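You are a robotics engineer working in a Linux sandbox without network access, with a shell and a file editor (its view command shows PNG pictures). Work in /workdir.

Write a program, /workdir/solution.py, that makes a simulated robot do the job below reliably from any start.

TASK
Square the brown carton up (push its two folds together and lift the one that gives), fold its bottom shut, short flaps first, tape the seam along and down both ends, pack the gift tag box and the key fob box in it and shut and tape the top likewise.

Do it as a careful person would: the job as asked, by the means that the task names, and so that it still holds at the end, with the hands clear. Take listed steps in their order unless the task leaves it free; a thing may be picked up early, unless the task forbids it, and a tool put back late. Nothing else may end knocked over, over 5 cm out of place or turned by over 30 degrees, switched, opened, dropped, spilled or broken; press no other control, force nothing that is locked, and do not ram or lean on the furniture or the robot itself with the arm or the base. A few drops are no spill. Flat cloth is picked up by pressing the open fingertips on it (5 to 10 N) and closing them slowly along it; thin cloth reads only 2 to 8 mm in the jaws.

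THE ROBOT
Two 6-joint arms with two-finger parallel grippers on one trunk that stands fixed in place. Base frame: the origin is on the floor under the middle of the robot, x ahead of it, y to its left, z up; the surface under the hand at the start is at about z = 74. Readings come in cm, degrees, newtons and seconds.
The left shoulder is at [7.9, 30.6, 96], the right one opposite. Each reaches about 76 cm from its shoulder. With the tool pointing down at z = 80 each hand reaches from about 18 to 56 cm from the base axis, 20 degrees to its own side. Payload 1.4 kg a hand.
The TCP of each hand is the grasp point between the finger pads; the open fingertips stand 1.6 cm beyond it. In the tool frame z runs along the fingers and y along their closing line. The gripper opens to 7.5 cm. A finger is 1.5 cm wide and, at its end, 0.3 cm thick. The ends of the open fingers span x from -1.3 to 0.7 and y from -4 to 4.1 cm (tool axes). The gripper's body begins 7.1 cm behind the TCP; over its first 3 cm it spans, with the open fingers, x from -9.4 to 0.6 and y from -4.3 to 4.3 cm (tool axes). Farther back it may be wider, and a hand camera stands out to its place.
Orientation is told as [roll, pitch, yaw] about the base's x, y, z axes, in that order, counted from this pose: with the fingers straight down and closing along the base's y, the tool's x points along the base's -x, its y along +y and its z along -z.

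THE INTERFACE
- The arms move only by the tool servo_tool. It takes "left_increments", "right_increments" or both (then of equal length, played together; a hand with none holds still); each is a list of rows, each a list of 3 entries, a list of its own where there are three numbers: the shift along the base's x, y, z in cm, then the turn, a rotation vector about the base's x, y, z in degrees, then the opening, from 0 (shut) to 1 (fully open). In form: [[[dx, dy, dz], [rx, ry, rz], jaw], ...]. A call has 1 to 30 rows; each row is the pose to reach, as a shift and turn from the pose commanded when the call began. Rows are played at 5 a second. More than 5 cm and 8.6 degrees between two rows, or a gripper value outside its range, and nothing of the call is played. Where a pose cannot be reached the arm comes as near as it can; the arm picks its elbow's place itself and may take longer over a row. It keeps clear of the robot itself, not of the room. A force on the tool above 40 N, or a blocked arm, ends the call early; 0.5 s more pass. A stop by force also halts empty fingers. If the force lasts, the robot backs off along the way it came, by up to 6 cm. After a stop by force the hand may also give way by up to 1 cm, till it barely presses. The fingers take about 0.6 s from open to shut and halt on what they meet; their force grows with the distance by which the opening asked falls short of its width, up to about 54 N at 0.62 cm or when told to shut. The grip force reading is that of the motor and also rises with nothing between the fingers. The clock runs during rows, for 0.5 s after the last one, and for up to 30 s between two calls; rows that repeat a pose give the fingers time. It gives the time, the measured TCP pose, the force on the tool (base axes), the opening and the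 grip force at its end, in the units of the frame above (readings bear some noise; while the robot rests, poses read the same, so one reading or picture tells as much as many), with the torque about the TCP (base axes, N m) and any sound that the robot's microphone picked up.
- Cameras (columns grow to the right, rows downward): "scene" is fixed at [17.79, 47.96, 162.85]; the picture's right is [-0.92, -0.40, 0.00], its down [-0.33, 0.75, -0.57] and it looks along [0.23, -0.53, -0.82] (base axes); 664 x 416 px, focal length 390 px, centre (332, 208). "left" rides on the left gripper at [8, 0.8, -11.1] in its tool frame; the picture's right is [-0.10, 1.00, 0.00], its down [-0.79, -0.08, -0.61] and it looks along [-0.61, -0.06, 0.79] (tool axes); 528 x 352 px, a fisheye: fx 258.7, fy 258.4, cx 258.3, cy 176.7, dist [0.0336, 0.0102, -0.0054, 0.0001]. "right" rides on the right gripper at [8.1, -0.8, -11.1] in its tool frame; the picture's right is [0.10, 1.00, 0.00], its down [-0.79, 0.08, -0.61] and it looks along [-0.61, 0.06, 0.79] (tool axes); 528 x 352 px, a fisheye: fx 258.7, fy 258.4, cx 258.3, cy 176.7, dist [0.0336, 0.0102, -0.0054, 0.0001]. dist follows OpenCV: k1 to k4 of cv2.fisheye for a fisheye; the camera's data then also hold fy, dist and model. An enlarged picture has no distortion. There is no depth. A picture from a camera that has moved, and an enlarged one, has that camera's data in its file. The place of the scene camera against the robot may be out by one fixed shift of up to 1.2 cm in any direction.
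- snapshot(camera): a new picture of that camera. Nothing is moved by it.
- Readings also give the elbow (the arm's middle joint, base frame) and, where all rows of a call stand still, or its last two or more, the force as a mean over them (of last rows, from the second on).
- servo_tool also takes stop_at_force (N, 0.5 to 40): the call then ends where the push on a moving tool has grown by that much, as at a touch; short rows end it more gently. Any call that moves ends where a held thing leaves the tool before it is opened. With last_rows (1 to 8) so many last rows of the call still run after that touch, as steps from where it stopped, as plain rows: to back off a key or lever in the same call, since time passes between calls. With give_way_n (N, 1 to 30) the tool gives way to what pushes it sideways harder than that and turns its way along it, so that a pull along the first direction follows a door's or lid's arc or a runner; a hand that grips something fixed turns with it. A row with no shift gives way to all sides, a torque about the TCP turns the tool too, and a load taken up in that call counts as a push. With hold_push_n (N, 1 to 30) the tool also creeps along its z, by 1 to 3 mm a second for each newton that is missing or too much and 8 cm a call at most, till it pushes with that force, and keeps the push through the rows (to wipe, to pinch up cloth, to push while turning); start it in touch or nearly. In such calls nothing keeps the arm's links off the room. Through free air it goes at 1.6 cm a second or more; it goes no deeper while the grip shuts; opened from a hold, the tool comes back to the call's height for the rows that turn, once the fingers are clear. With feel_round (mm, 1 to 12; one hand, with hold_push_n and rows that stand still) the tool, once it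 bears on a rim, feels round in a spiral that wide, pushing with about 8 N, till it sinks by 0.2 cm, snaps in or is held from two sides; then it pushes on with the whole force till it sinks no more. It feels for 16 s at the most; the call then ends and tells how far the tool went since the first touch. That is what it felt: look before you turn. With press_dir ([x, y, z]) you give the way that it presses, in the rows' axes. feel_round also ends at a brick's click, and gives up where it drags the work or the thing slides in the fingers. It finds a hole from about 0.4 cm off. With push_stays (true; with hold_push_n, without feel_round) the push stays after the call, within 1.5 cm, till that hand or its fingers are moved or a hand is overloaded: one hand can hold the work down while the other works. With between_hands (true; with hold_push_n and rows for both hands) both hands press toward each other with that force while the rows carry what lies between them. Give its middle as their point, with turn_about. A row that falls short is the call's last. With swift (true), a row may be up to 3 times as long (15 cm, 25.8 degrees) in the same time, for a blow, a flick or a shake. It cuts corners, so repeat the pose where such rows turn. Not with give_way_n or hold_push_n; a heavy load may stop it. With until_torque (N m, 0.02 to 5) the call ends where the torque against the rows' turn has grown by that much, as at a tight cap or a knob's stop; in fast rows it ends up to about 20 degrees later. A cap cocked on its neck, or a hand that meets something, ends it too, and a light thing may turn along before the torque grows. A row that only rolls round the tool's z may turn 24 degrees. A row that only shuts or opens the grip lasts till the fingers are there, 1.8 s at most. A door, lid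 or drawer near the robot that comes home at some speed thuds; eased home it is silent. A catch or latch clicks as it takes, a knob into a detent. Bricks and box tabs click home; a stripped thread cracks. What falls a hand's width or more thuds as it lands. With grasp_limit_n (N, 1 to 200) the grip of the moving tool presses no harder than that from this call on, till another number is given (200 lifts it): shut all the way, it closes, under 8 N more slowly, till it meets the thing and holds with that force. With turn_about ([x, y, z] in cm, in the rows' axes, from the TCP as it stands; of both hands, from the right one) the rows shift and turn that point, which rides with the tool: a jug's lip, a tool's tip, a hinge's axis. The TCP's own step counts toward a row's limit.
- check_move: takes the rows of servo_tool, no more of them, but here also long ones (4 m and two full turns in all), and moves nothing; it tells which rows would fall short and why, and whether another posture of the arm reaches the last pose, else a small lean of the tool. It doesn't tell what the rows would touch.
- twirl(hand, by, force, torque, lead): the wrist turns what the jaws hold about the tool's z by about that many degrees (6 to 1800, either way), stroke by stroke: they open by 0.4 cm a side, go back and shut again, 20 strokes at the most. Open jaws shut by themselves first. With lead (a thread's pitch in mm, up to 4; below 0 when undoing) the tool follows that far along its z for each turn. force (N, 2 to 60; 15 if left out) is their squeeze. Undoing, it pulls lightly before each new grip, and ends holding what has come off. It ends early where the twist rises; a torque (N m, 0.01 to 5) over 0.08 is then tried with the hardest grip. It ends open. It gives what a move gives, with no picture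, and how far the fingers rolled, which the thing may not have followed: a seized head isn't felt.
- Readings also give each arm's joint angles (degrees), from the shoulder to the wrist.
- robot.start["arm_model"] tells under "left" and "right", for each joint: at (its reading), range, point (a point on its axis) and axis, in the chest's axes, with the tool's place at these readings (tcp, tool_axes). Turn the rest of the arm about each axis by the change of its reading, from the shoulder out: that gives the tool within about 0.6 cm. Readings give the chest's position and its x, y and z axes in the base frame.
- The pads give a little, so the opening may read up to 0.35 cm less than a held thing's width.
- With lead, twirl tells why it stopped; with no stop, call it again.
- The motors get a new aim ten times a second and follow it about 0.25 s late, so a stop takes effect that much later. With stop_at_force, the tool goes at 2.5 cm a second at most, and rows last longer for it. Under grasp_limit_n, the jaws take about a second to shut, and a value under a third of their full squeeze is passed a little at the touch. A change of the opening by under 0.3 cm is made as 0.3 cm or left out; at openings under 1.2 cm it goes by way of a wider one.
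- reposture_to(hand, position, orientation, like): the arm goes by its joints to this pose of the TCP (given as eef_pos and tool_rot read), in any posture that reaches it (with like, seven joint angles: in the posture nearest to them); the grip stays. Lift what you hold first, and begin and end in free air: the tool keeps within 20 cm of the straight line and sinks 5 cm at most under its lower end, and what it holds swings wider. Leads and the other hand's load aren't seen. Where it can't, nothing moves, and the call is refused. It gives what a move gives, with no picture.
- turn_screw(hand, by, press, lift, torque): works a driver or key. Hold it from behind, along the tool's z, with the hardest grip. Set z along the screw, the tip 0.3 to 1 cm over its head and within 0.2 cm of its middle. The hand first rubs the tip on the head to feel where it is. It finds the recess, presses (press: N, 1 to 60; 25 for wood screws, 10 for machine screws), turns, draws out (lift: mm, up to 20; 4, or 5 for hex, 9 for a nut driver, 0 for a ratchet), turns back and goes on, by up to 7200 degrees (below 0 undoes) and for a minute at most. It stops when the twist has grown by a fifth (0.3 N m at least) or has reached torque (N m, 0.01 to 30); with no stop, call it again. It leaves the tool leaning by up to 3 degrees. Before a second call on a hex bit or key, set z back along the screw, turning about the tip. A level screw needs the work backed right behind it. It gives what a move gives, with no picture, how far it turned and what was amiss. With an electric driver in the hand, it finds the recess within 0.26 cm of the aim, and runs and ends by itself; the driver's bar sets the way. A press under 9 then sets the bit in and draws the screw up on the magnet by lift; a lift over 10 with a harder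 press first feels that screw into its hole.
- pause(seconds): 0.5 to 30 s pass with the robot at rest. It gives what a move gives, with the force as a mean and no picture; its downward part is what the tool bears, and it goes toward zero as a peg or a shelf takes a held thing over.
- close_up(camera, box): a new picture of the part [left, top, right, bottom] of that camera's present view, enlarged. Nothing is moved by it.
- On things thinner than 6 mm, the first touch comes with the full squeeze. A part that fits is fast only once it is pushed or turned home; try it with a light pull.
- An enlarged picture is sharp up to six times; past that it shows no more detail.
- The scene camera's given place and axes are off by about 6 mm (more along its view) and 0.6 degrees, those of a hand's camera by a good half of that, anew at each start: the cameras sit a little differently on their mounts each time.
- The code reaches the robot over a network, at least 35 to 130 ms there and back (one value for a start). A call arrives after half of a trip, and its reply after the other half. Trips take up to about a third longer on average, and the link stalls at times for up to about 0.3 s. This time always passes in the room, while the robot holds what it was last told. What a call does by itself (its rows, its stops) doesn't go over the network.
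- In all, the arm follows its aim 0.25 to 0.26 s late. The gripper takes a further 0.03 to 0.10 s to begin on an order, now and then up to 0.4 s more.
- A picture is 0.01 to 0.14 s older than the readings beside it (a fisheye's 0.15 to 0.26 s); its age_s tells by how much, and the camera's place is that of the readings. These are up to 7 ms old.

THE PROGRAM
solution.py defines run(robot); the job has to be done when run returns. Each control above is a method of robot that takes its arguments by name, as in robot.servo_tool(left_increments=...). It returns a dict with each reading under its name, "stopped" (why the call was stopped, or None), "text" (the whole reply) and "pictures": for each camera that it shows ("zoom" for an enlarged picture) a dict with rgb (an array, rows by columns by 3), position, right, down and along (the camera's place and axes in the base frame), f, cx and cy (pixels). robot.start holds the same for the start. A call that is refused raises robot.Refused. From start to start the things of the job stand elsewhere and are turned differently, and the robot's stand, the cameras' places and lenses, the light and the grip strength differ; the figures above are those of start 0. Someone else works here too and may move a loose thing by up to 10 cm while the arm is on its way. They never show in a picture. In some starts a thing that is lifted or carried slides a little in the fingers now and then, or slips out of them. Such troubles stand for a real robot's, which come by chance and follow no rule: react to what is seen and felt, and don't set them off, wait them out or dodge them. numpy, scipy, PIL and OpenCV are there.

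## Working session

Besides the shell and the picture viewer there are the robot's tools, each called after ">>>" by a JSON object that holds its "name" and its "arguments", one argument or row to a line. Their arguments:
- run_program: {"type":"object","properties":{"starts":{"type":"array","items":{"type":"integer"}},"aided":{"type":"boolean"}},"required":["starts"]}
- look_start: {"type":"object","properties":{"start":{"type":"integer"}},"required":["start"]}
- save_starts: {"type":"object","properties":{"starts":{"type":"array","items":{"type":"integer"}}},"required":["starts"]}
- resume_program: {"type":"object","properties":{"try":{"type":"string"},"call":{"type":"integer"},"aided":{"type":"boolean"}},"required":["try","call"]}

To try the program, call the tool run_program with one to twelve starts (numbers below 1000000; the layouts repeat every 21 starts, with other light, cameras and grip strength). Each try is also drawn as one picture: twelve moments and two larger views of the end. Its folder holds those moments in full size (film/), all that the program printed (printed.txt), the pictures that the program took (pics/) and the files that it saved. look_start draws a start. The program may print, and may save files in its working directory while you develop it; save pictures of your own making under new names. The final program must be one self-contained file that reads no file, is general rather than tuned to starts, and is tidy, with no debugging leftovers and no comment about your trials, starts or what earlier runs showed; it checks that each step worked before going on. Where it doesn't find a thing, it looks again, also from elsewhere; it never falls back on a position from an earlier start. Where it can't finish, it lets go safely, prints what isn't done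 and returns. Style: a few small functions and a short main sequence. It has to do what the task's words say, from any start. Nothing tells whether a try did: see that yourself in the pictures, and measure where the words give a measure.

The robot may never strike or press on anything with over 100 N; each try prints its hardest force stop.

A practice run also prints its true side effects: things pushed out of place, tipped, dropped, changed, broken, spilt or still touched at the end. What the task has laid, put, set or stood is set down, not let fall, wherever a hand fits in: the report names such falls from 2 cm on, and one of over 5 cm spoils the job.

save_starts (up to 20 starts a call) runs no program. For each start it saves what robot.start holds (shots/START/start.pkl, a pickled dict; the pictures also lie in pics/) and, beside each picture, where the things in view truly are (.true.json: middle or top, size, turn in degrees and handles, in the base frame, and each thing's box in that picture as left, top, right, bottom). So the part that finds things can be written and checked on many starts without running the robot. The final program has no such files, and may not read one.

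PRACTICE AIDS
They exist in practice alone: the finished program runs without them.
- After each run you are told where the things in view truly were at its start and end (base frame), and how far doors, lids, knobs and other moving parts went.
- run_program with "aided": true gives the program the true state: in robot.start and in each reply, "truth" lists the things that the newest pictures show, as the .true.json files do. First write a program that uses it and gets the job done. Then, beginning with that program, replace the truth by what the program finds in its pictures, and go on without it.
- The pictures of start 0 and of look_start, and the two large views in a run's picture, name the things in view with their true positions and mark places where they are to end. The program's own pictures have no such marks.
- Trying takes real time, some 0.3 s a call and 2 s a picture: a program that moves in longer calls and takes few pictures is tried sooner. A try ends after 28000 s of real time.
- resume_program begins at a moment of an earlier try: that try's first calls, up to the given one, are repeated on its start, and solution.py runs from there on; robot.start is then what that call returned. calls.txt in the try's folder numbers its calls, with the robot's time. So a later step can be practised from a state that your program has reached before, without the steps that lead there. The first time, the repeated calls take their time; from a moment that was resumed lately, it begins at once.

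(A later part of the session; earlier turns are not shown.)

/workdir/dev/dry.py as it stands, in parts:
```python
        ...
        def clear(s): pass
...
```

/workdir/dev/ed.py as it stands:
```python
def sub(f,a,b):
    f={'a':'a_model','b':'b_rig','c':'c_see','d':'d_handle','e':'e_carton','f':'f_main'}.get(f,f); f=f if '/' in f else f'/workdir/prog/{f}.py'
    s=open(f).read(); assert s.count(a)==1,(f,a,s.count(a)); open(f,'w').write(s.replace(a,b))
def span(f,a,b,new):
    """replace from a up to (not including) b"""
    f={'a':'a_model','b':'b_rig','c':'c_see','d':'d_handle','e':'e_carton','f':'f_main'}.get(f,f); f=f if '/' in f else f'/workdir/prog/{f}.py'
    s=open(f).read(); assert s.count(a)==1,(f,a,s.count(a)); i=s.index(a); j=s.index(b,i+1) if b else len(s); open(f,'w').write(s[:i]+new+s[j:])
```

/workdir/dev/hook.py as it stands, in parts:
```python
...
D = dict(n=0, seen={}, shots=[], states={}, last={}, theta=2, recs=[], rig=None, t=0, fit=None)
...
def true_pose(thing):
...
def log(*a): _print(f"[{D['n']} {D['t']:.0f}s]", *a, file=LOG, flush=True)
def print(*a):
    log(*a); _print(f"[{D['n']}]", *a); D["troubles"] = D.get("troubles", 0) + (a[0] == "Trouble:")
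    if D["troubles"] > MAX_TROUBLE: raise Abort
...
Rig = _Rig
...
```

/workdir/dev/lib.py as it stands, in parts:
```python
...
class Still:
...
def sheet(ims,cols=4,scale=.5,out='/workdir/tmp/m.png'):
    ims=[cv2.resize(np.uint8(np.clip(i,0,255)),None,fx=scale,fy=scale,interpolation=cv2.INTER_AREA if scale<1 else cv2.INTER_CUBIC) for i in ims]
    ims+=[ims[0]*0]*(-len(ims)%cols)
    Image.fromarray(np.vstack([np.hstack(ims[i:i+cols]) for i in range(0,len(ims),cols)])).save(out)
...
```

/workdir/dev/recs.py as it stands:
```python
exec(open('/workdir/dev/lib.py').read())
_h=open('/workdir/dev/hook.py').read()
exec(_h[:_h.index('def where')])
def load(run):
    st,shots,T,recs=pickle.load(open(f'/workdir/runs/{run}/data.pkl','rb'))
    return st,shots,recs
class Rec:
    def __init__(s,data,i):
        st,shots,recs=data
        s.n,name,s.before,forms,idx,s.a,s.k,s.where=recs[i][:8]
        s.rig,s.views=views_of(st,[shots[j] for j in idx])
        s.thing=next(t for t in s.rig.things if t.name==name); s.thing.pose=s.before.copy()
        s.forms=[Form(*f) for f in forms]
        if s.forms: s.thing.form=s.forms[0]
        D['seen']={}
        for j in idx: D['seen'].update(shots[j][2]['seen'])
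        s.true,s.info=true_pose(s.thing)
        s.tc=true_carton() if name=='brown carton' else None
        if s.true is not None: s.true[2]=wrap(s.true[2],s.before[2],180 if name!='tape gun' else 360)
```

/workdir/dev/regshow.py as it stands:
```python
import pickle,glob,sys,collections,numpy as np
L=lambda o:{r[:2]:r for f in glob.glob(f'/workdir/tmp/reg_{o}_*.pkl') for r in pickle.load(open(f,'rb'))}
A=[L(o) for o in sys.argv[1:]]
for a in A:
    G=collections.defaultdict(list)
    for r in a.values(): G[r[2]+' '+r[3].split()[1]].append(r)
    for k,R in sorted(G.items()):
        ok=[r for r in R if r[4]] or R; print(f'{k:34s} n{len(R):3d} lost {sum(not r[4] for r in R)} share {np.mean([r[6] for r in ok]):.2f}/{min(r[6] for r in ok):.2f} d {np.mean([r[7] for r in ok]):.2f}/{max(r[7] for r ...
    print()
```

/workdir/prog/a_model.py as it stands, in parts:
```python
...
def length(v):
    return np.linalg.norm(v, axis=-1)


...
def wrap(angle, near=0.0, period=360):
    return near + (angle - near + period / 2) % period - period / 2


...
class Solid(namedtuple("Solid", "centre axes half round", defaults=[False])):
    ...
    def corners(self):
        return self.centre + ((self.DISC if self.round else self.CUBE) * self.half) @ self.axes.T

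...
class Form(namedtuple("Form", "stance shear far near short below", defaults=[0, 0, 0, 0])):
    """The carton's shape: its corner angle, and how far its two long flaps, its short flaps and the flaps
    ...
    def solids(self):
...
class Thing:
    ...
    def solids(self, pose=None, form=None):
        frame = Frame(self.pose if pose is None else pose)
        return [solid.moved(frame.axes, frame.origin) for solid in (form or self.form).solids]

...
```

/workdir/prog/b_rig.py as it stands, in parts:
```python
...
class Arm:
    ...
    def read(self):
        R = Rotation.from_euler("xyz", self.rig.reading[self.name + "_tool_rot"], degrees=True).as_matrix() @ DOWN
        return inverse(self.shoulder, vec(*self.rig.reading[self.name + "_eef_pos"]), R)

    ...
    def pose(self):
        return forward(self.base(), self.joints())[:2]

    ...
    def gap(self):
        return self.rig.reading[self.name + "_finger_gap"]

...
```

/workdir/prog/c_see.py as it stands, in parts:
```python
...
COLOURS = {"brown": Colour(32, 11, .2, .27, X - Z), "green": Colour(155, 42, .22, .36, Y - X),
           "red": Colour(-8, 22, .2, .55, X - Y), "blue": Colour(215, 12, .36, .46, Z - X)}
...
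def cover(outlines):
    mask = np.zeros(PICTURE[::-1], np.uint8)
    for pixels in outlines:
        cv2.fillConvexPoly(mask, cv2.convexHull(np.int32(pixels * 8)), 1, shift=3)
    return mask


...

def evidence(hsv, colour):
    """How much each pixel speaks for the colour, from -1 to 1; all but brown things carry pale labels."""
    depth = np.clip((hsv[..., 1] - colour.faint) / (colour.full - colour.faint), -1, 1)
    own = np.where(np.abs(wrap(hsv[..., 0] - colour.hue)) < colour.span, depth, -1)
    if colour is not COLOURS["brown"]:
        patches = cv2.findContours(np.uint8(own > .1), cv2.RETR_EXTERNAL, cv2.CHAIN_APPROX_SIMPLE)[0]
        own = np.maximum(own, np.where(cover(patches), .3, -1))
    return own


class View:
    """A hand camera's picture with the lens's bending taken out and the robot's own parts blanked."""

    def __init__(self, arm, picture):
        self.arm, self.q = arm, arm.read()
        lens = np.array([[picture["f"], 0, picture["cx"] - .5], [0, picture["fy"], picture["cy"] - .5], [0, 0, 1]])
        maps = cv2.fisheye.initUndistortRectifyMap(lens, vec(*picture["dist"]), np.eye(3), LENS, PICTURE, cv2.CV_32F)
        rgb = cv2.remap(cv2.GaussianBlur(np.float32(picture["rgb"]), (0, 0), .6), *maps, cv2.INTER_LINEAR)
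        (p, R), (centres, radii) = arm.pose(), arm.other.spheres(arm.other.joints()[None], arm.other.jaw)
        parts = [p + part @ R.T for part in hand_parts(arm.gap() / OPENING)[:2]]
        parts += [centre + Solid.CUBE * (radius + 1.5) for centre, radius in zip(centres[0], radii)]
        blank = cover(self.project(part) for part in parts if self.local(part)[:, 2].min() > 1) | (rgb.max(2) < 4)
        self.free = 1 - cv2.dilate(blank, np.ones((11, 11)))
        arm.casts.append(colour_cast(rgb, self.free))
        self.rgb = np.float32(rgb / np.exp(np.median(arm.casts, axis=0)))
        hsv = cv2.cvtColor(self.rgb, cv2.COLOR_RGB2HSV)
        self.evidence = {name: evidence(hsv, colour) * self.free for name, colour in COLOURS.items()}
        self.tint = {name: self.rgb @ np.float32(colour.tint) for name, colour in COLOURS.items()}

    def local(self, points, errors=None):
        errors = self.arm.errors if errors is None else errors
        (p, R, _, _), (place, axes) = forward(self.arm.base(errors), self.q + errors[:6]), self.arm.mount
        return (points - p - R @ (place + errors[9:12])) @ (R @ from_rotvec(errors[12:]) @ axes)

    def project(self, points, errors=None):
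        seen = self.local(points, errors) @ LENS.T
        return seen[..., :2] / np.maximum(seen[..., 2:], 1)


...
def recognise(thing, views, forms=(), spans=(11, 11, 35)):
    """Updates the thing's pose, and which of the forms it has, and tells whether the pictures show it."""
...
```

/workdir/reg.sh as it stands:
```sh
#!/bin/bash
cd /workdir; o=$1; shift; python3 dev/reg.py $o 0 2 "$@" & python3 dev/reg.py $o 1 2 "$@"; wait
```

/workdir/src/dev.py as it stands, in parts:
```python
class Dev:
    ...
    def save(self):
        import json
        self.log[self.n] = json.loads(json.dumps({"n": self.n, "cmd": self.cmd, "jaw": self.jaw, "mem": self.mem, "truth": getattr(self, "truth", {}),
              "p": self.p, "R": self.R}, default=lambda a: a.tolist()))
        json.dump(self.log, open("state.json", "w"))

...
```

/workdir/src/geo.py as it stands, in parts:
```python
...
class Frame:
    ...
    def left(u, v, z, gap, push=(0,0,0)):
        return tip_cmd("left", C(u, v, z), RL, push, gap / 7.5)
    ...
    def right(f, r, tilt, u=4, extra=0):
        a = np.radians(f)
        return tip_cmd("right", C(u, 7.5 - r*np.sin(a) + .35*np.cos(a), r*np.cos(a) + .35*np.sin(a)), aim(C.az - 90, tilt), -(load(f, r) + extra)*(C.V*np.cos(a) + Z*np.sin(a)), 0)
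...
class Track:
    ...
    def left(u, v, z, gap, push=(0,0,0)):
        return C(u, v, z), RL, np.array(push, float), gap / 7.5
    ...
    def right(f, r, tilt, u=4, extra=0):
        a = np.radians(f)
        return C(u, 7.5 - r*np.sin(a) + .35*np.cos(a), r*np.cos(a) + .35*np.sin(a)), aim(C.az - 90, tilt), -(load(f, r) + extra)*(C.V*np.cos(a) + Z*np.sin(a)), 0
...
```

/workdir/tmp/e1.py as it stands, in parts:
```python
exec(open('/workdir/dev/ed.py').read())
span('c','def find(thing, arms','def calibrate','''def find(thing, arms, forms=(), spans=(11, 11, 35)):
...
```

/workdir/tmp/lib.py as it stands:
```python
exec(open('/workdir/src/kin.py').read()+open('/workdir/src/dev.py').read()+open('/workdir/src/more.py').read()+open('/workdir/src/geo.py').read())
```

View /workdir/tmp/m.png

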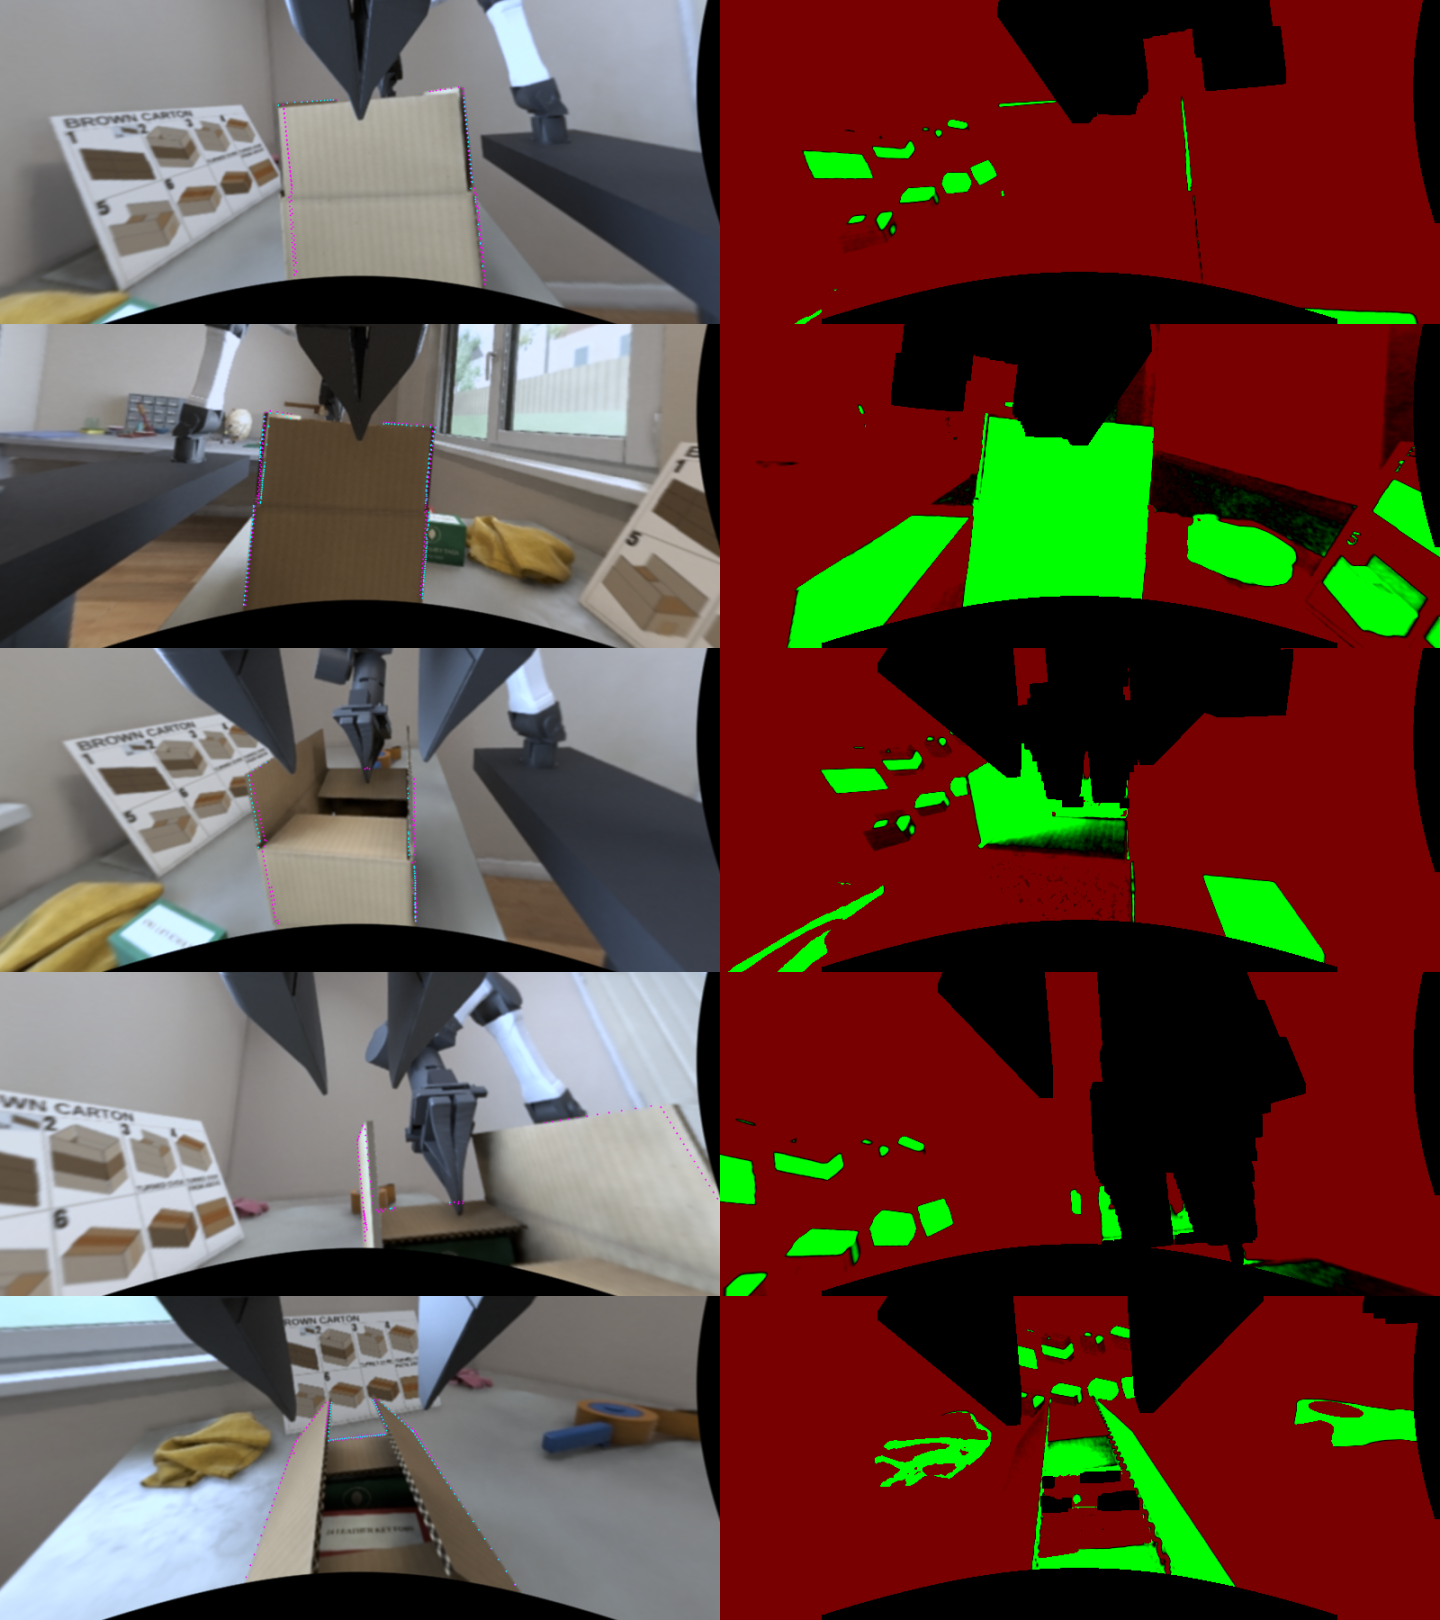

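```bash
cd /workdir; cat > tmp/cs.py <<'E'
exec(open('/workdir/dev/recs.py').read())
out={}
for run in sys.argv[2:]:
    try: st,shots,recs=load(run)
    except Exception as e: print(run,e); continue
    if 'left' not in st['pictures']: continue
    rig=Rig(Still(st)); S=pickle.load(open(f'/workdir/runs/{run}/states.pkl','rb')); s0=pickle.loads(S[max(S)]); V=[]
    for a,s in zip(rig.arms,s0['arms']): a.mount=s[4]
    for h,pic,r in shots:
        rig.reading=r; rig.left.errors,rig.right.errors=r['errors']
        for a in rig.arms: a.jaw=a.gap()/7.5
        V.append(View(getattr(rig,h),pic))
    ins,outs,done=[],[],set()
    for i,(n_,name,before,forms,idx,a,k,where) in enumerate(recs):
        if name!='brown carton': continue
        t=rig.carton; t.form=Form(*forms[0])
        rig.left.errors,rig.right.errors=shots[idx[-1]][2]['errors']; D['seen']={}
        for j in idx: D['seen'].update(shots[j][2]['seen'])
        true=true_pose(t)[0]
        if true is None: continue
        if len(forms)>1: continue
        t.pose=true; t.pose[2]=wrap(true[2],before[2],180)
        for j in idx:
            if j in done: continue
            done.add(j); v=V[j]
            m=cover(v.project(s.corners()) for s in t.solids())
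            a=cv2.erode(m,np.ones((21,21)))*v.free; b=cv2.dilate(m,np.ones((81,81)))*(1-cv2.dilate(m,np.ones((25,25))))*v.free
            for L,mm in((ins,a),(outs,b)):
                p=v.rgb[mm>0]
                if len(p): L.append(p[np.random.default_rng(0).integers(0,len(p),600)])
    if ins: out[run]=(np.vstack(ins),np.vstack(outs)); print(run,len(done),[np.exp(np.median(a.casts,axis=0)) for a in rig.arms],flush=True)
pickle.dump(out,open(f'/workdir/tmp/cs_{sys.argv[1]}.pkl','wb'))
E
ls runs | awk -F_ '$1>=88' | while read r; do [ -f runs/$r/data.pkl ] && echo $r $(du -m runs/$r/data.pkl | cut -f1); done | tr '\n' ';'
```

```text
088_start10 51;088_start13 49;089_start16 47;089_start8 62;090_start8 7;091_start8 9;092_start8 4;093_start16 17;094_start20 10;094_start6 39;095_start6 1;096_start6 1;097_start6 1;098_start6 1;099_start6 1;100_start16 7;101_start16 5;103_start27 41;103_start41 39;104_start27 5;105_start27 3;106_start27 6;107_start24 62;107_start62 59;108_start62 1;109_start62 1;110_start62 1;111_start21 65;111_start22 74;111_start23 69;111_start25 66;112_start21 1;113_start21 1;114_start21 1;115_start25 1;116_start25 1;117_start25 6;118_start26 71;118_start28 44;118_start30 61;118_start32 80;119_start32 3;
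```

```bash
cd /workdir; (python3 tmp/cs.py 0 088_start10 089_start16 094_start6 103_start27 107_start24 111_start21 111_start23 118_start26 118_start30 & python3 tmp/cs.py 1 088_start13 089_start8 094_start20 103_start41 107_start62 111_start22 111_start25 118_start28 118_start32; wait) 2>&1 | tail -30
cat > tmp/cs2.py <<'E'
import pickle,glob,numpy as np,cv2
from PIL import Image
D={}
for f in glob.glob('/workdir/tmp/cs_*.pkl'): D.update(pickle.load(open(f,'rb')))
ims=[]
for run,(a,b) in sorted(D.items()):
    H=[]
    for p in(a,b):
        p=np.log(np.maximum(p,4)); x=(p[:,0]-p[:,2]); y=p[:,1]-(p[:,0]+p[:,2])/2
        h=np.histogram2d(y,x,bins=(50,90),range=((-.2,.3),(-.3,.9)))[0]; H.append(np.log1p(h)/np.log1p(h.max()))
    im=np.uint8(np.dstack([H[1],H[0],H[1]])*255)[::-1]; im=np.ascontiguousarray(cv2.resize(im,None,fx=4,fy=4,interpolation=cv2.INTER_NEAREST))
    for x in(0,.1,.2,.3): cv2.line(im,(int((x+.3)/1.2*360),0),(int((x+.3)/1.2*360),200),(90,90,90))
    for y in(0,.1): cv2.line(im,(0,int(200-(y+.2)/.5*200)),(360,int(200-(y+.2)/.5*200)),(90,90,90))
    cv2.putText(im,run,(200,16),0,.5,(255,255,255)); ims.append(im)
ims+=[ims[0]*0]*(-len(ims)%4)
Image.fromarray(np.vstack([np.hstack(ims[i:i+4]) for i in range(0,len(ims),4)])).save('/workdir/tmp/m.png')
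E
python3 tmp/cs2.py
```

```text
088_start13 21 [array([1.1, 1. , 0.9], dtype=float32), array([1.1, 1. , 0.9], dtype=float32)]
088_start10 21 [array([1.1, 1. , 0.9], dtype=float32), array([1.1, 1. , 0.9], dtype=float32)]
089_start16 22 [array([1.1, 1. , 0.9], dtype=float32), array([1.1, 1. , 0.9], dtype=float32)]
089_start8 39 [array([1.1, 1. , 0.9], dtype=float32), array([1.1, 1. , 0.9], dtype=float32)]
094_start6 17 [array([1.1, 1. , 0.9], dtype=float32), array([1.1, 1. , 0.9], dtype=float32)]
103_start41 17 [array([1.1, 1. , 0.9], dtype=float32), array([1.1, 1. , 0.9], dtype=float32)]
103_start27 15 [array([1.1, 1. , 0.9], dtype=float32), array([1.1, 1. , 0.9], dtype=float32)]
107_start62 32 [array([1.2, 1. , 0.8], dtype=float32), array([1.1, 1. , 0.9], dtype=float32)]
bash: line 469: 17672 Killed                     python3 tmp/cs.py 1 088_start13 089_start8 094_start20 103_start41 107_start62 111_start22 111_start25 118_start28 118_start32
107_start24 36 [array([1. , 1. , 0.9], dtype=float32), array([1., 1., 1.], dtype=float32)]
111_start21 38 [array([1.1, 1. , 0.9], dtype=float32), array([1.1, 1. , 0.9], dtype=float32)]
111_start23 40 [array([1.2, 1. , 0.8], dtype=float32), array([1.1, 1. , 0.9], dtype=float32)]
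118_start26 46 [array([1.1, 1. , 0.9], dtype=float32), array([1.1, 1. , 0.9], dtype=float32)]
118_start30 36 [array([1., 1., 1.], dtype=float32), array([1., 1., 1.], dtype=float32)]
```

View /workdir/tmp/m.png

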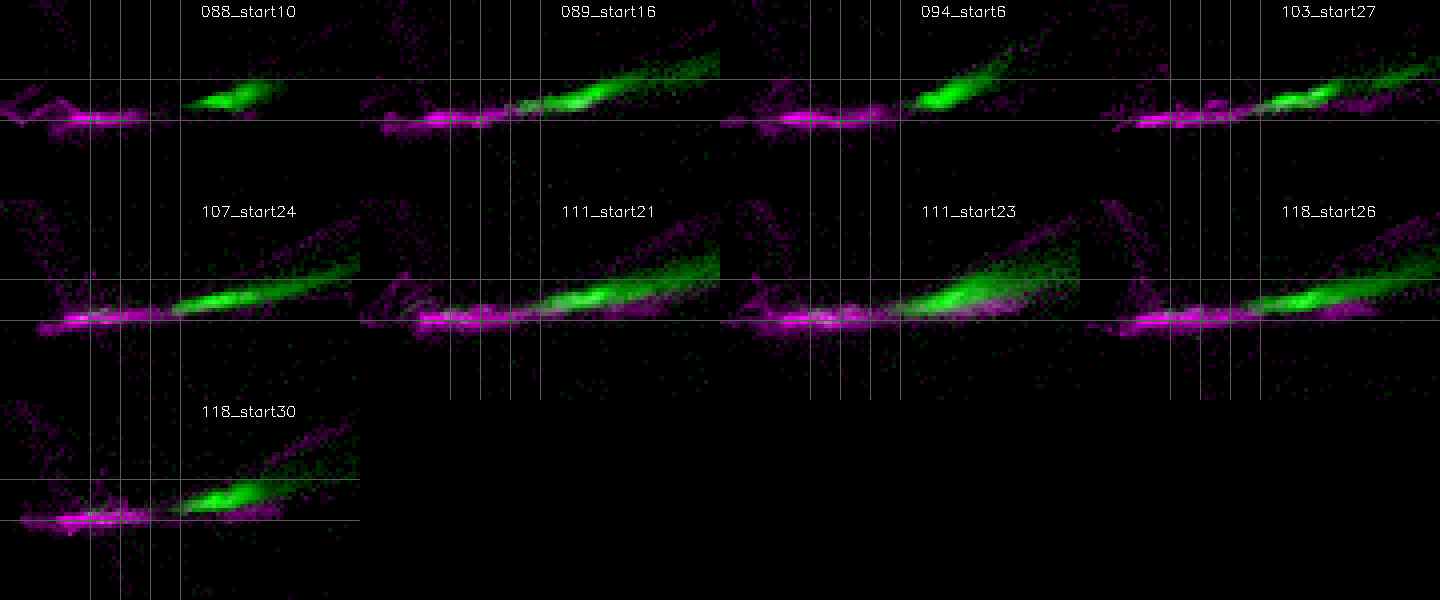

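```bash
cd /workdir; free -g | head -2; python3 tmp/cs.py 1 088_start13 089_start8 103_start41 107_start62 2>&1 | tail; python3 tmp/cs.py 2 111_start22 111_start25 | tail;  python3 tmp/cs.py 3 118_start28 118_start32; python3 tmp/cs2.py
```

```text
               total        used        free      shared  buff/cache   available
Mem:               3           0           3           0           0           3
088_start13 21 [array([1.1, 1. , 0.9], dtype=float32), array([1.1, 1. , 0.9], dtype=float32)]
089_start8 39 [array([1.1, 1. , 0.9], dtype=float32), array([1.1, 1. , 0.9], dtype=float32)]
103_start41 17 [array([1.1, 1. , 0.9], dtype=float32), array([1.1, 1. , 0.9], dtype=float32)]
107_start62 32 [array([1.2, 1. , 0.8], dtype=float32), array([1.1, 1. , 0.9], dtype=float32)]
111_start22 45 [array([1.1, 1. , 0.9], dtype=float32), array([1.1, 1. , 0.9], dtype=float32)]
111_start25 40 [array([1.1, 1. , 0.9], dtype=float32), array([1.1, 1. , 0.9], dtype=float32)]
118_start28 19 [array([1.2, 1. , 0.9], dtype=float32), array([1.1, 1. , 0.9], dtype=float32)]
118_start32 49 [array([1.2, 1. , 0.8], dtype=float32), array([1.1, 1. , 0.9], dtype=float32)]
```

View /workdir/tmp/m.png

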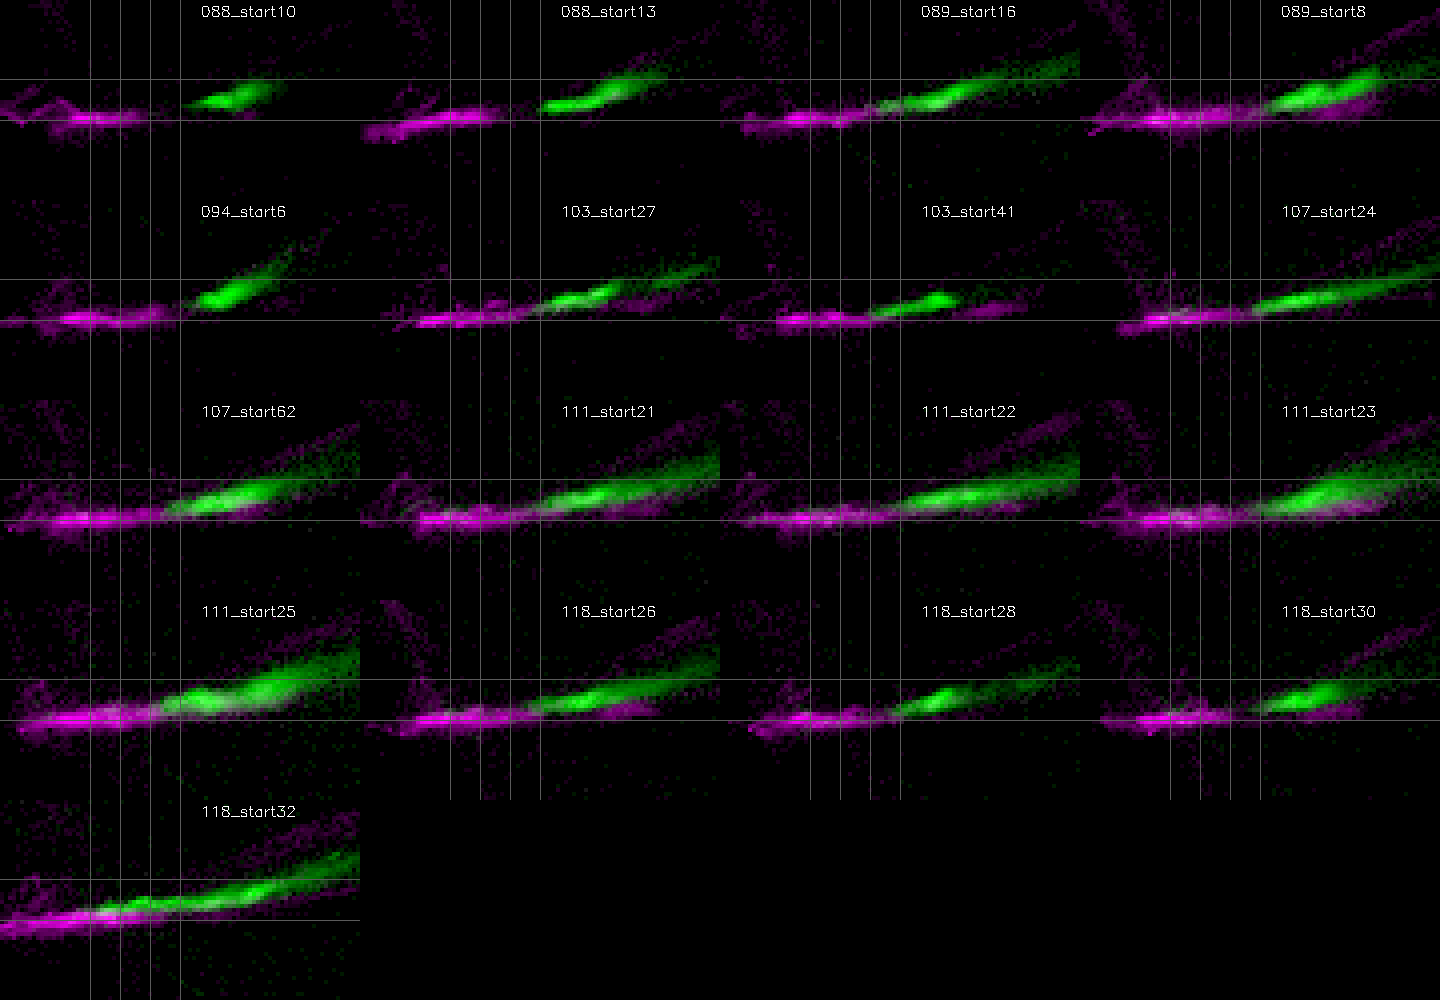

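```bash
cd /workdir; cat > tmp/v2.py <<'E'
exec(open('/workdir/dev/recs.py').read())
def full(run):
    st,shots,recs=load(run); rig=Rig(Still(st)); S=pickle.load(open(f'/workdir/runs/{run}/states.pkl','rb'))
    return st,shots,recs,rig,S
def view(st,shots,recs,rig,S,j):
    h,pic,r=shots[j]; s=pickle.loads(S[min(max(S),r['n'])]); rig.reading=r; rig.left.errors,rig.right.errors=r['errors']
    for a,c in zip(rig.arms,s['casts']): a.casts=list(c); a.jaw=a.gap()/7.5
    return View(getattr(rig,h),pic)
ims=[]
for a in sys.argv[1:]:
    run,ii=a.split(':'); data=full(run)
    for i in map(int,ii.split(',')):
        v=view(*data,data[2][i][4][0]); p=np.log(np.maximum(cv2.GaussianBlur(v.rgb,(0,0),1.5),4)); x=p[...,0]-p[...,2]; y=p[...,1]-(p[...,0]+p[...,2])/2-.06*x
        e=np.clip((y-.015)/.012,-1,1); o=v.evidence['brown']
        ims+=[v.rgb[::-1,::-1],np.dstack([np.clip(-e,0,1)*120,np.clip(e,0,1)*255,e*0])[::-1,::-1],np.dstack([np.clip(-o,0,1)*120,np.clip(o,0,1)*255,o*0])[::-1,::-1]]
sheet(ims,3,.6)
E
python3 tmp/v2.py 118_start32:19,22,61,73 111_start25:19,22,40 118_start26:30
```

```text
(no output)
```

View /workdir/tmp/m.png

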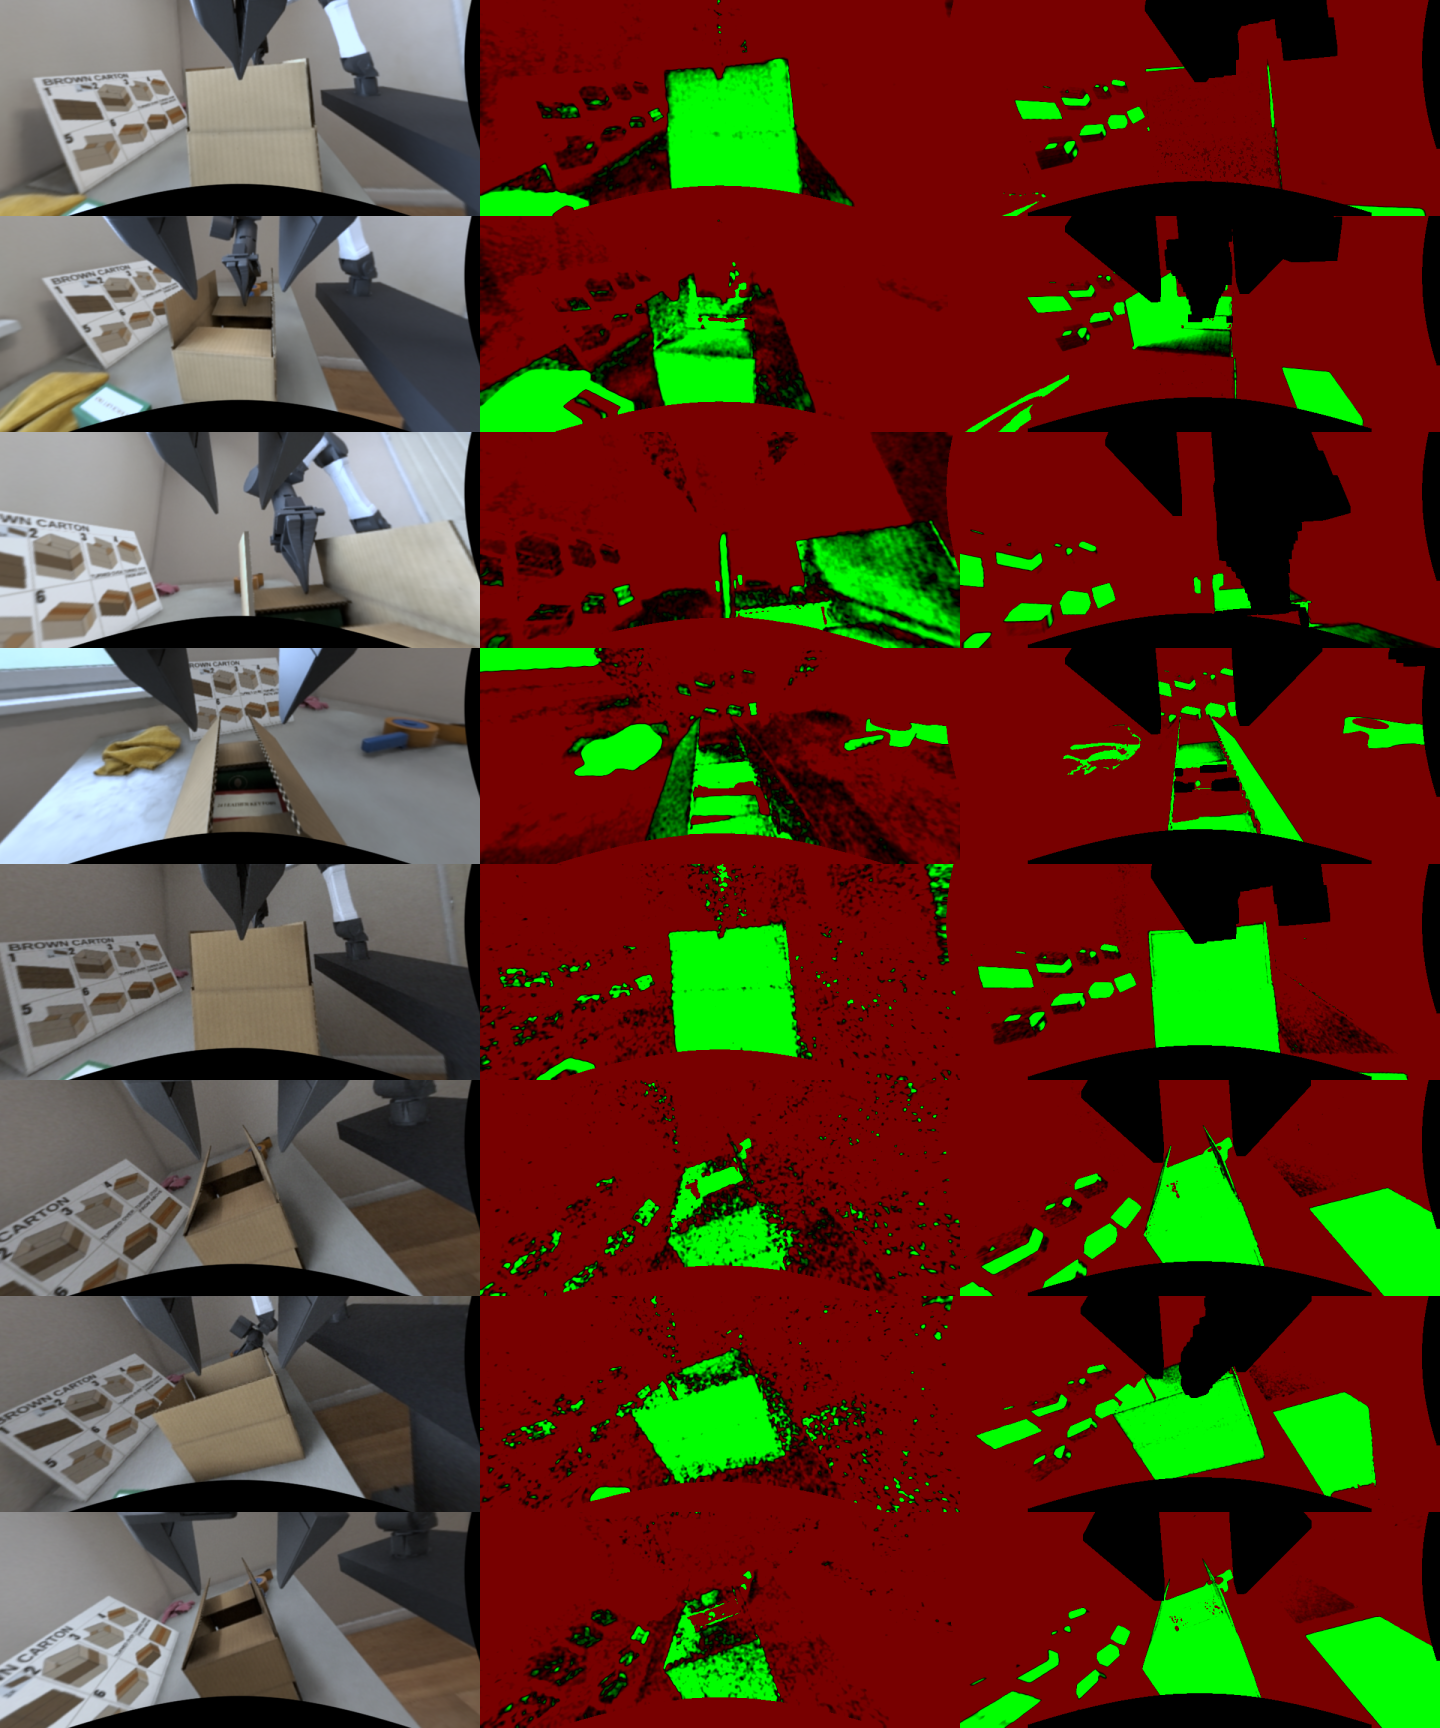

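```bash
cd /workdir; cat dev/ed.py; cat > dev/reg.py <<'E'
"""reg.py OUT part nparts RUN... : replays recognise on the recorded looks"""
exec(open('/workdir/dev/recs.py').read())
out,part,n=sys.argv[1],int(sys.argv[2]),int(sys.argv[3]); R=[]; _bf=best_fit; F=[]
def best_fit(*a): F.append(_bf(*a)); return F[-1]
for run in sys.argv[4:][part::n]:
    st,shots,recs=load(run); rig=Rig(Still(st)); S=pickle.load(open(f'/workdir/runs/{run}/states.pkl','rb'))
    def view(j):
        h,pic,r=shots[j]; s=pickle.loads(S[min(max(S),r['n'])]); rig.reading=r; rig.left.errors,rig.right.errors=r['errors']
        for a,c in zip(rig.arms,s['casts']): a.casts=list(c); a.jaw=a.gap()/7.5
        return View(getattr(rig,h),pic)
    for i,(n_,name,before,forms,idx,a,k,where) in enumerate(recs):
        if os.environ.get('ONLY') and os.environ['ONLY'] not in name: continue
        V=[view(j) for j in idx]
        t=next(t for t in rig.things if t.name==name); t.pose=before.copy(); forms=[Form(*f) for f in forms]
        if forms: t.form=forms[0]
        rig.left.errors,rig.right.errors=shots[idx[-1]][2]['errors']; D['seen']={}
        for j in idx: D['seen'].update(shots[j][2]['seen'])
        true=true_pose(t)[0]; F.clear(); ok=recognise(t,V,forms,*a,**k); f=max(F,key=worth)
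        if true is None: continue
        e=f.pose-true; e[2]=wrap(e[2],period=180); b=before-true; b[2]=wrap(b[2],period=180)
        R.append((run,i,where,name,ok,f.count,f.share,length(e[:2]),e[2],length(b[:2]),b[2],tuple(f.form[1:5]) if forms else ()))
pickle.dump(R,open(f'/workdir/tmp/reg_{out}_{part}.pkl','wb'))
E
R="118_start32 118_start26 111_start25 111_start22 118_start30 107_start62"; time ONLY=brown ./reg.sh old $R
python3 - <<'E'
exec(open('/workdir/dev/ed.py').read())
span('c','def evidence(hsv, colour):','class View:','''def pale_card(rgb):
    """Daylight makes card look nearly grey, but it stays a little yellower than grey things."""
    red, green, blue = cv2.split(cv2.GaussianBlur(rgb, (0, 0), 1.5))
    yellower = 1 - (.56 * red + .44 * blue) / np.maximum(green, 1)
    return np.where((green > 120) & (red > blue) & (yellower < .06), np.clip(yellower / .012 - 1, -1, 1), -1)


def evidence(rgb, colour):
    """How much each pixel speaks for the colour, from -1 to 1; all but brown things carry pale labels."""
    hue, saturation, _ = cv2.split(cv2.cvtColor(rgb, cv2.COLOR_RGB2HSV))
    depth = np.clip((saturation - colour.faint) / (colour.full - colour.faint), -1, 1)
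    own = np.where(np.abs(wrap(hue - colour.hue)) < colour.span, depth, -1)
    if colour is COLOURS["brown"]:
        return np.maximum(own, pale_card(rgb))
    patches = cv2.findContours(np.uint8(own > .1), cv2.RETR_EXTERNAL, cv2.CHAIN_APPROX_SIMPLE)[0]
    return np.maximum(own, np.where(cover(patches), .3, -1))


''')
sub('c','''        hsv = cv2.cvtColor(self.rgb, cv2.COLOR_RGB2HSV)
        self.evidence = {name: evidence(hsv, colour)''','''        self.evidence = {name: evidence(self.rgb, colour)''')
E
sed -n '/^def pale_card/,/^class View/p' prog/c_see.py; ONLY=brown ./reg.sh new $R; python3 dev/regshow.py old new
```

```text
def sub(f,a,b):
    f={'a':'a_model','b':'b_rig','c':'c_see','d':'d_handle','e':'e_carton','f':'f_main'}.get(f,f); f=f if '/' in f else f'/workdir/prog/{f}.py'
    s=open(f).read(); assert s.count(a)==1,(f,a,s.count(a)); open(f,'w').write(s.replace(a,b))
def span(f,a,b,new):
    """replace from a up to (not including) b"""
    f={'a':'a_model','b':'b_rig','c':'c_see','d':'d_handle','e':'e_carton','f':'f_main'}.get(f,f); f=f if '/' in f else f'/workdir/prog/{f}.py'
    s=open(f).read(); assert s.count(a)==1,(f,a,s.count(a)); i=s.index(a); j=s.index(b,i+1) if b else len(s); open(f,'w').write(s[:i]+new+s[j:])
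def pale_card(rgb):
    """Daylight makes card look nearly grey, but it stays a little yellower than grey things."""
    red, green, blue = cv2.split(cv2.GaussianBlur(rgb, (0, 0), 1.5))
    yellower = 1 - (.56 * red + .44 * blue) / np.maximum(green, 1)
    return np.where((green > 120) & (red > blue) & (yellower < .06), np.clip(yellower / .012 - 1, -1, 1), -1)


def evidence(rgb, colour):
    """How much each pixel speaks for the colour, from -1 to 1; all but brown things carry pale labels."""
    hue, saturation, _ = cv2.split(cv2.cvtColor(rgb, cv2.COLOR_RGB2HSV))
    depth = np.clip((saturation - colour.faint) / (colour.full - colour.faint), -1, 1)
    own = np.where(np.abs(wrap(hue - colour.hue)) < colour.span, depth, -1)
    if colour is COLOURS["brown"]:
        return np.maximum(own, pale_card(rgb))
    patches = cv2.findContours(np.uint8(own > .1), cv2.RETR_EXTERNAL, cv2.CHAIN_APPROX_SIMPLE)[0]
    return np.maximum(own, np.where(cover(patches), .3, -1))


class View:
confirm<centre carton              n  7 lost 2 share 0.69/0.65 d 0.54/0.8 az 0.6/1.0  prior d 0.26 az 0.4
confirm<fold_short_flaps carton    n 13 lost 3 share 0.74/0.62 d 0.31/0.6 az 0.8/1.5  prior d 0.17 az 0.8
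confirm<meet_folds carton          n 10 lost 0 share 0.80/0.74 d 0.36/0.7 az 0.4/0.8  prior d 0.28 az 0.8
confirm<shut_flaps carton          n 18 lost 2 share 0.89/0.56 d 0.40/0.6 az 0.4/0.9  prior d 0.33 az 0.5
confirm<slide carton               n 13 lost 0 share 0.92/0.76 d 0.31/0.6 az 0.8/2.3  prior d 0.28 az 0.7
confirm<take_flap carton           n 34 lost 6 share 0.77/0.50 d 0.63/2.4 az 0.8/1.5  prior d 0.41 az 0.5
confirm<tumble carton              n 18 lost 0 share 0.67/0.52 d 0.39/1.2 az 1.4/3.5  prior d 0.17 az 0.6
find<fold_far_flap carton          n 19 lost 4 share 0.80/0.61 d 0.34/0.6 az 0.6/2.2  prior d 0.30 az 0.6
find<fold_flaps carton             n 15 lost 0 share 0.86/0.76 d 0.38/0.8 az 0.5/0.9  prior d 0.45 az 1.1
find<fold_near_flap carton         n  7 lost 0 share 0.83/0.72 d 0.19/0.3 az 0.9/1.5  prior d 0.32 az 1.4
find<lay_out carton                n 13 lost 0 share 0.86/0.70 d 0.34/0.9 az 0.8/1.7  prior d 1.09 az 1.3
find<pack carton                   n 10 lost 0 share 0.88/0.84 d 0.17/0.3 az 0.8/1.4  prior d 0.20 az 0.6
find<place_carton carton           n  9 lost 0 share 0.81/0.57 d 0.27/0.5 az 0.7/2.5  prior d 0.90 az 0.9
find<shut_flaps carton             n 16 lost 0 share 0.87/0.71 d 0.41/1.0 az 0.9/2.0  prior d 0.29 az 0.3
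find<square_up carton              n 10 lost 0 share 0.80/0.63 d 0.26/0.5 az 0.7/1.2  prior d 1.54 az 0.7
find<tape_shut carton              n 19 lost 0 share 0.77/0.48 d 0.31/0.7 az 0.6/2.0  prior d 0.46 az 1.2
find<turn_to carton                n 26 lost 1 share 0.77/0.61 d 0.19/0.4 az 0.6/1.7  prior d 0.40 az 0.8

confirm<centre carton              n  7 lost 0 share 0.68/0.60 d 0.50/0.8 az 0.5/1.1  prior d 0.26 az 0.4
confirm<fold_short_flaps carton    n 13 lost 0 share 0.73/0.57 d 0.30/0.6 az 0.8/1.6  prior d 0.21 az 0.8
confirm<meet_folds carton          n 10 lost 0 share 0.80/0.74 d 0.36/0.7 az 0.4/0.8  prior d 0.28 az 0.8
confirm<shut_flaps carton          n 18 lost 0 share 0.91/0.74 d 0.38/0.6 az 0.4/1.0  prior d 0.29 az 0.6
confirm<slide carton               n 13 lost 0 share 0.92/0.76 d 0.30/0.6 az 0.8/2.3  prior d 0.28 az 0.7
confirm<take_flap carton           n 34 lost 0 share 0.75/0.46 d 0.66/2.4 az 1.0/4.1  prior d 0.37 az 0.5
confirm<tumble carton              n 18 lost 0 share 0.68/0.53 d 0.41/1.2 az 1.4/3.5  prior d 0.17 az 0.6
find<fold_far_flap carton          n 19 lost 0 share 0.85/0.72 d 0.29/0.6 az 0.6/2.2  prior d 0.24 az 0.4
find<fold_flaps carton             n 15 lost 0 share 0.86/0.75 d 0.43/0.8 az 0.7/3.4  prior d 0.45 az 1.1
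find<fold_near_flap carton         n  7 lost 0 share 0.85/0.81 d 0.20/0.3 az 0.8/1.4  prior d 0.32 az 1.4
find<lay_out carton                n 13 lost 0 share 0.86/0.70 d 0.34/0.9 az 0.8/1.7  prior d 1.09 az 1.3
find<pack carton                   n 10 lost 0 share 0.88/0.84 d 0.17/0.3 az 0.8/1.4  prior d 0.20 az 0.6
find<place_carton carton           n  9 lost 0 share 0.83/0.79 d 0.28/0.5 az 0.7/2.4  prior d 0.90 az 0.9
find<shut_flaps carton             n 16 lost 0 share 0.88/0.71 d 0.41/1.0 az 0.9/2.0  prior d 0.29 az 0.3
find<square_up carton              n 10 lost 0 share 0.80/0.69 d 0.26/0.5 az 0.7/1.1  prior d 1.54 az 0.7
find<tape_shut carton              n 19 lost 0 share 0.81/0.68 d 0.31/0.7 az 0.6/2.0  prior d 0.46 az 1.2
find<turn_to carton                n 26 lost 0 share 0.79/0.70 d 0.18/0.4 az 0.5/1.7  prior d 0.42 az 0.7

real	2m52.512s
user	4m54.862s
sys	0m1.166s
```

```bash
cd /workdir; cat tmp/_resume.py | tail -n +2 | cut -c1-1500; cat runs/119_start32/log.txt | cut -c1-200 | head -40; python3 - <<'E'
import pickle
st,shots,T,recs=pickle.load(open('/workdir/runs/119_start32/data.pkl','rb'))
print([(s[0],s[2]['n']) for s in shots])
E
```

```text
def probe(rig):
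    a=rig.right; C=seam(rig.carton)
    def tr(tag):
        rig.call("pause",seconds=.5)
        r=rig.robot.snapshot(camera="right"); cv2.imwrite(f"z{D['n']}.png",r["pictures"]["right"]["rgb"][::-1,::-1,::-1])
        t=D["seen"].get("blue tape gun"); F=held_frame(a)
        log(tag,"gap",a.gap(),t, "in hand", t and (F.of(vec(*t["centre"])), F.of(vec(*t["handles"][0]))))
    tr("gripped")
    a.move(holding(rig.gun, a.grasp, Frame(rig.gun.pose, 5))); tr("lifted")
    a.travel(rolling(rig.gun, a.grasp, C, -WALL - 2.5, -4.4, 87)); tr("there")
    roll(rig, (-WALL - .4, -4.4, 87), (-WALL, -4.4, 87, C.U*6)); tr("press")
ONLY=[("probe",probe)]; tidy_up=lambda rig:0
[611 0s] ===== probe
[613 1171s] gripped gap 2.18 {'name': 'blue tape gun', 'centre': [47.1, -54.9, 76.9], 'size': [30.7, 12.5, 5.8], 'yaw': -102.0, 'tilt': 0, 'foot_top_z': [74.0, 79.8], 'handles': [[47.3, -45.4, 76.9]]}
[616 1174s] lifted gap 2.18 {'name': 'blue tape gun', 'centre': [46.9, -54.9, 81.0], 'size': [30.7, 12.5, 5.8], 'yaw': -102.0, 'tilt': 1, 'foot_top_z': [77.8, 84.1], 'handles': [[47.1, -45.4, 81.1]]} 
[619 1181s] there gap 2.18 {'name': 'blue tape gun', 'centre': [63.5, -6.2, 92.3], 'size': [30.7, 12.5, 5.8], 'yaw': 67.0, 'tilt': 109, 'foot_top_z': [76.8, 107.8], 'handles': [[60.7, -8.4, 101.1]]} i
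[622 1187s] press gap 2.18 {'name': 'blue tape gun', 'centre': [61.7, -5.8, 93.1], 'size': [30.7, 12.5, 5.8], 'yaw': 63.0, 'tilt': 109, 'foot_top_z': [77.4, 108.7], 'handles': [[58.7, -7.9, 101.8]]} i
[622 1187s] Done.
[('right', 613), ('right', 616), ('right', 619), ('right', 622)]
```

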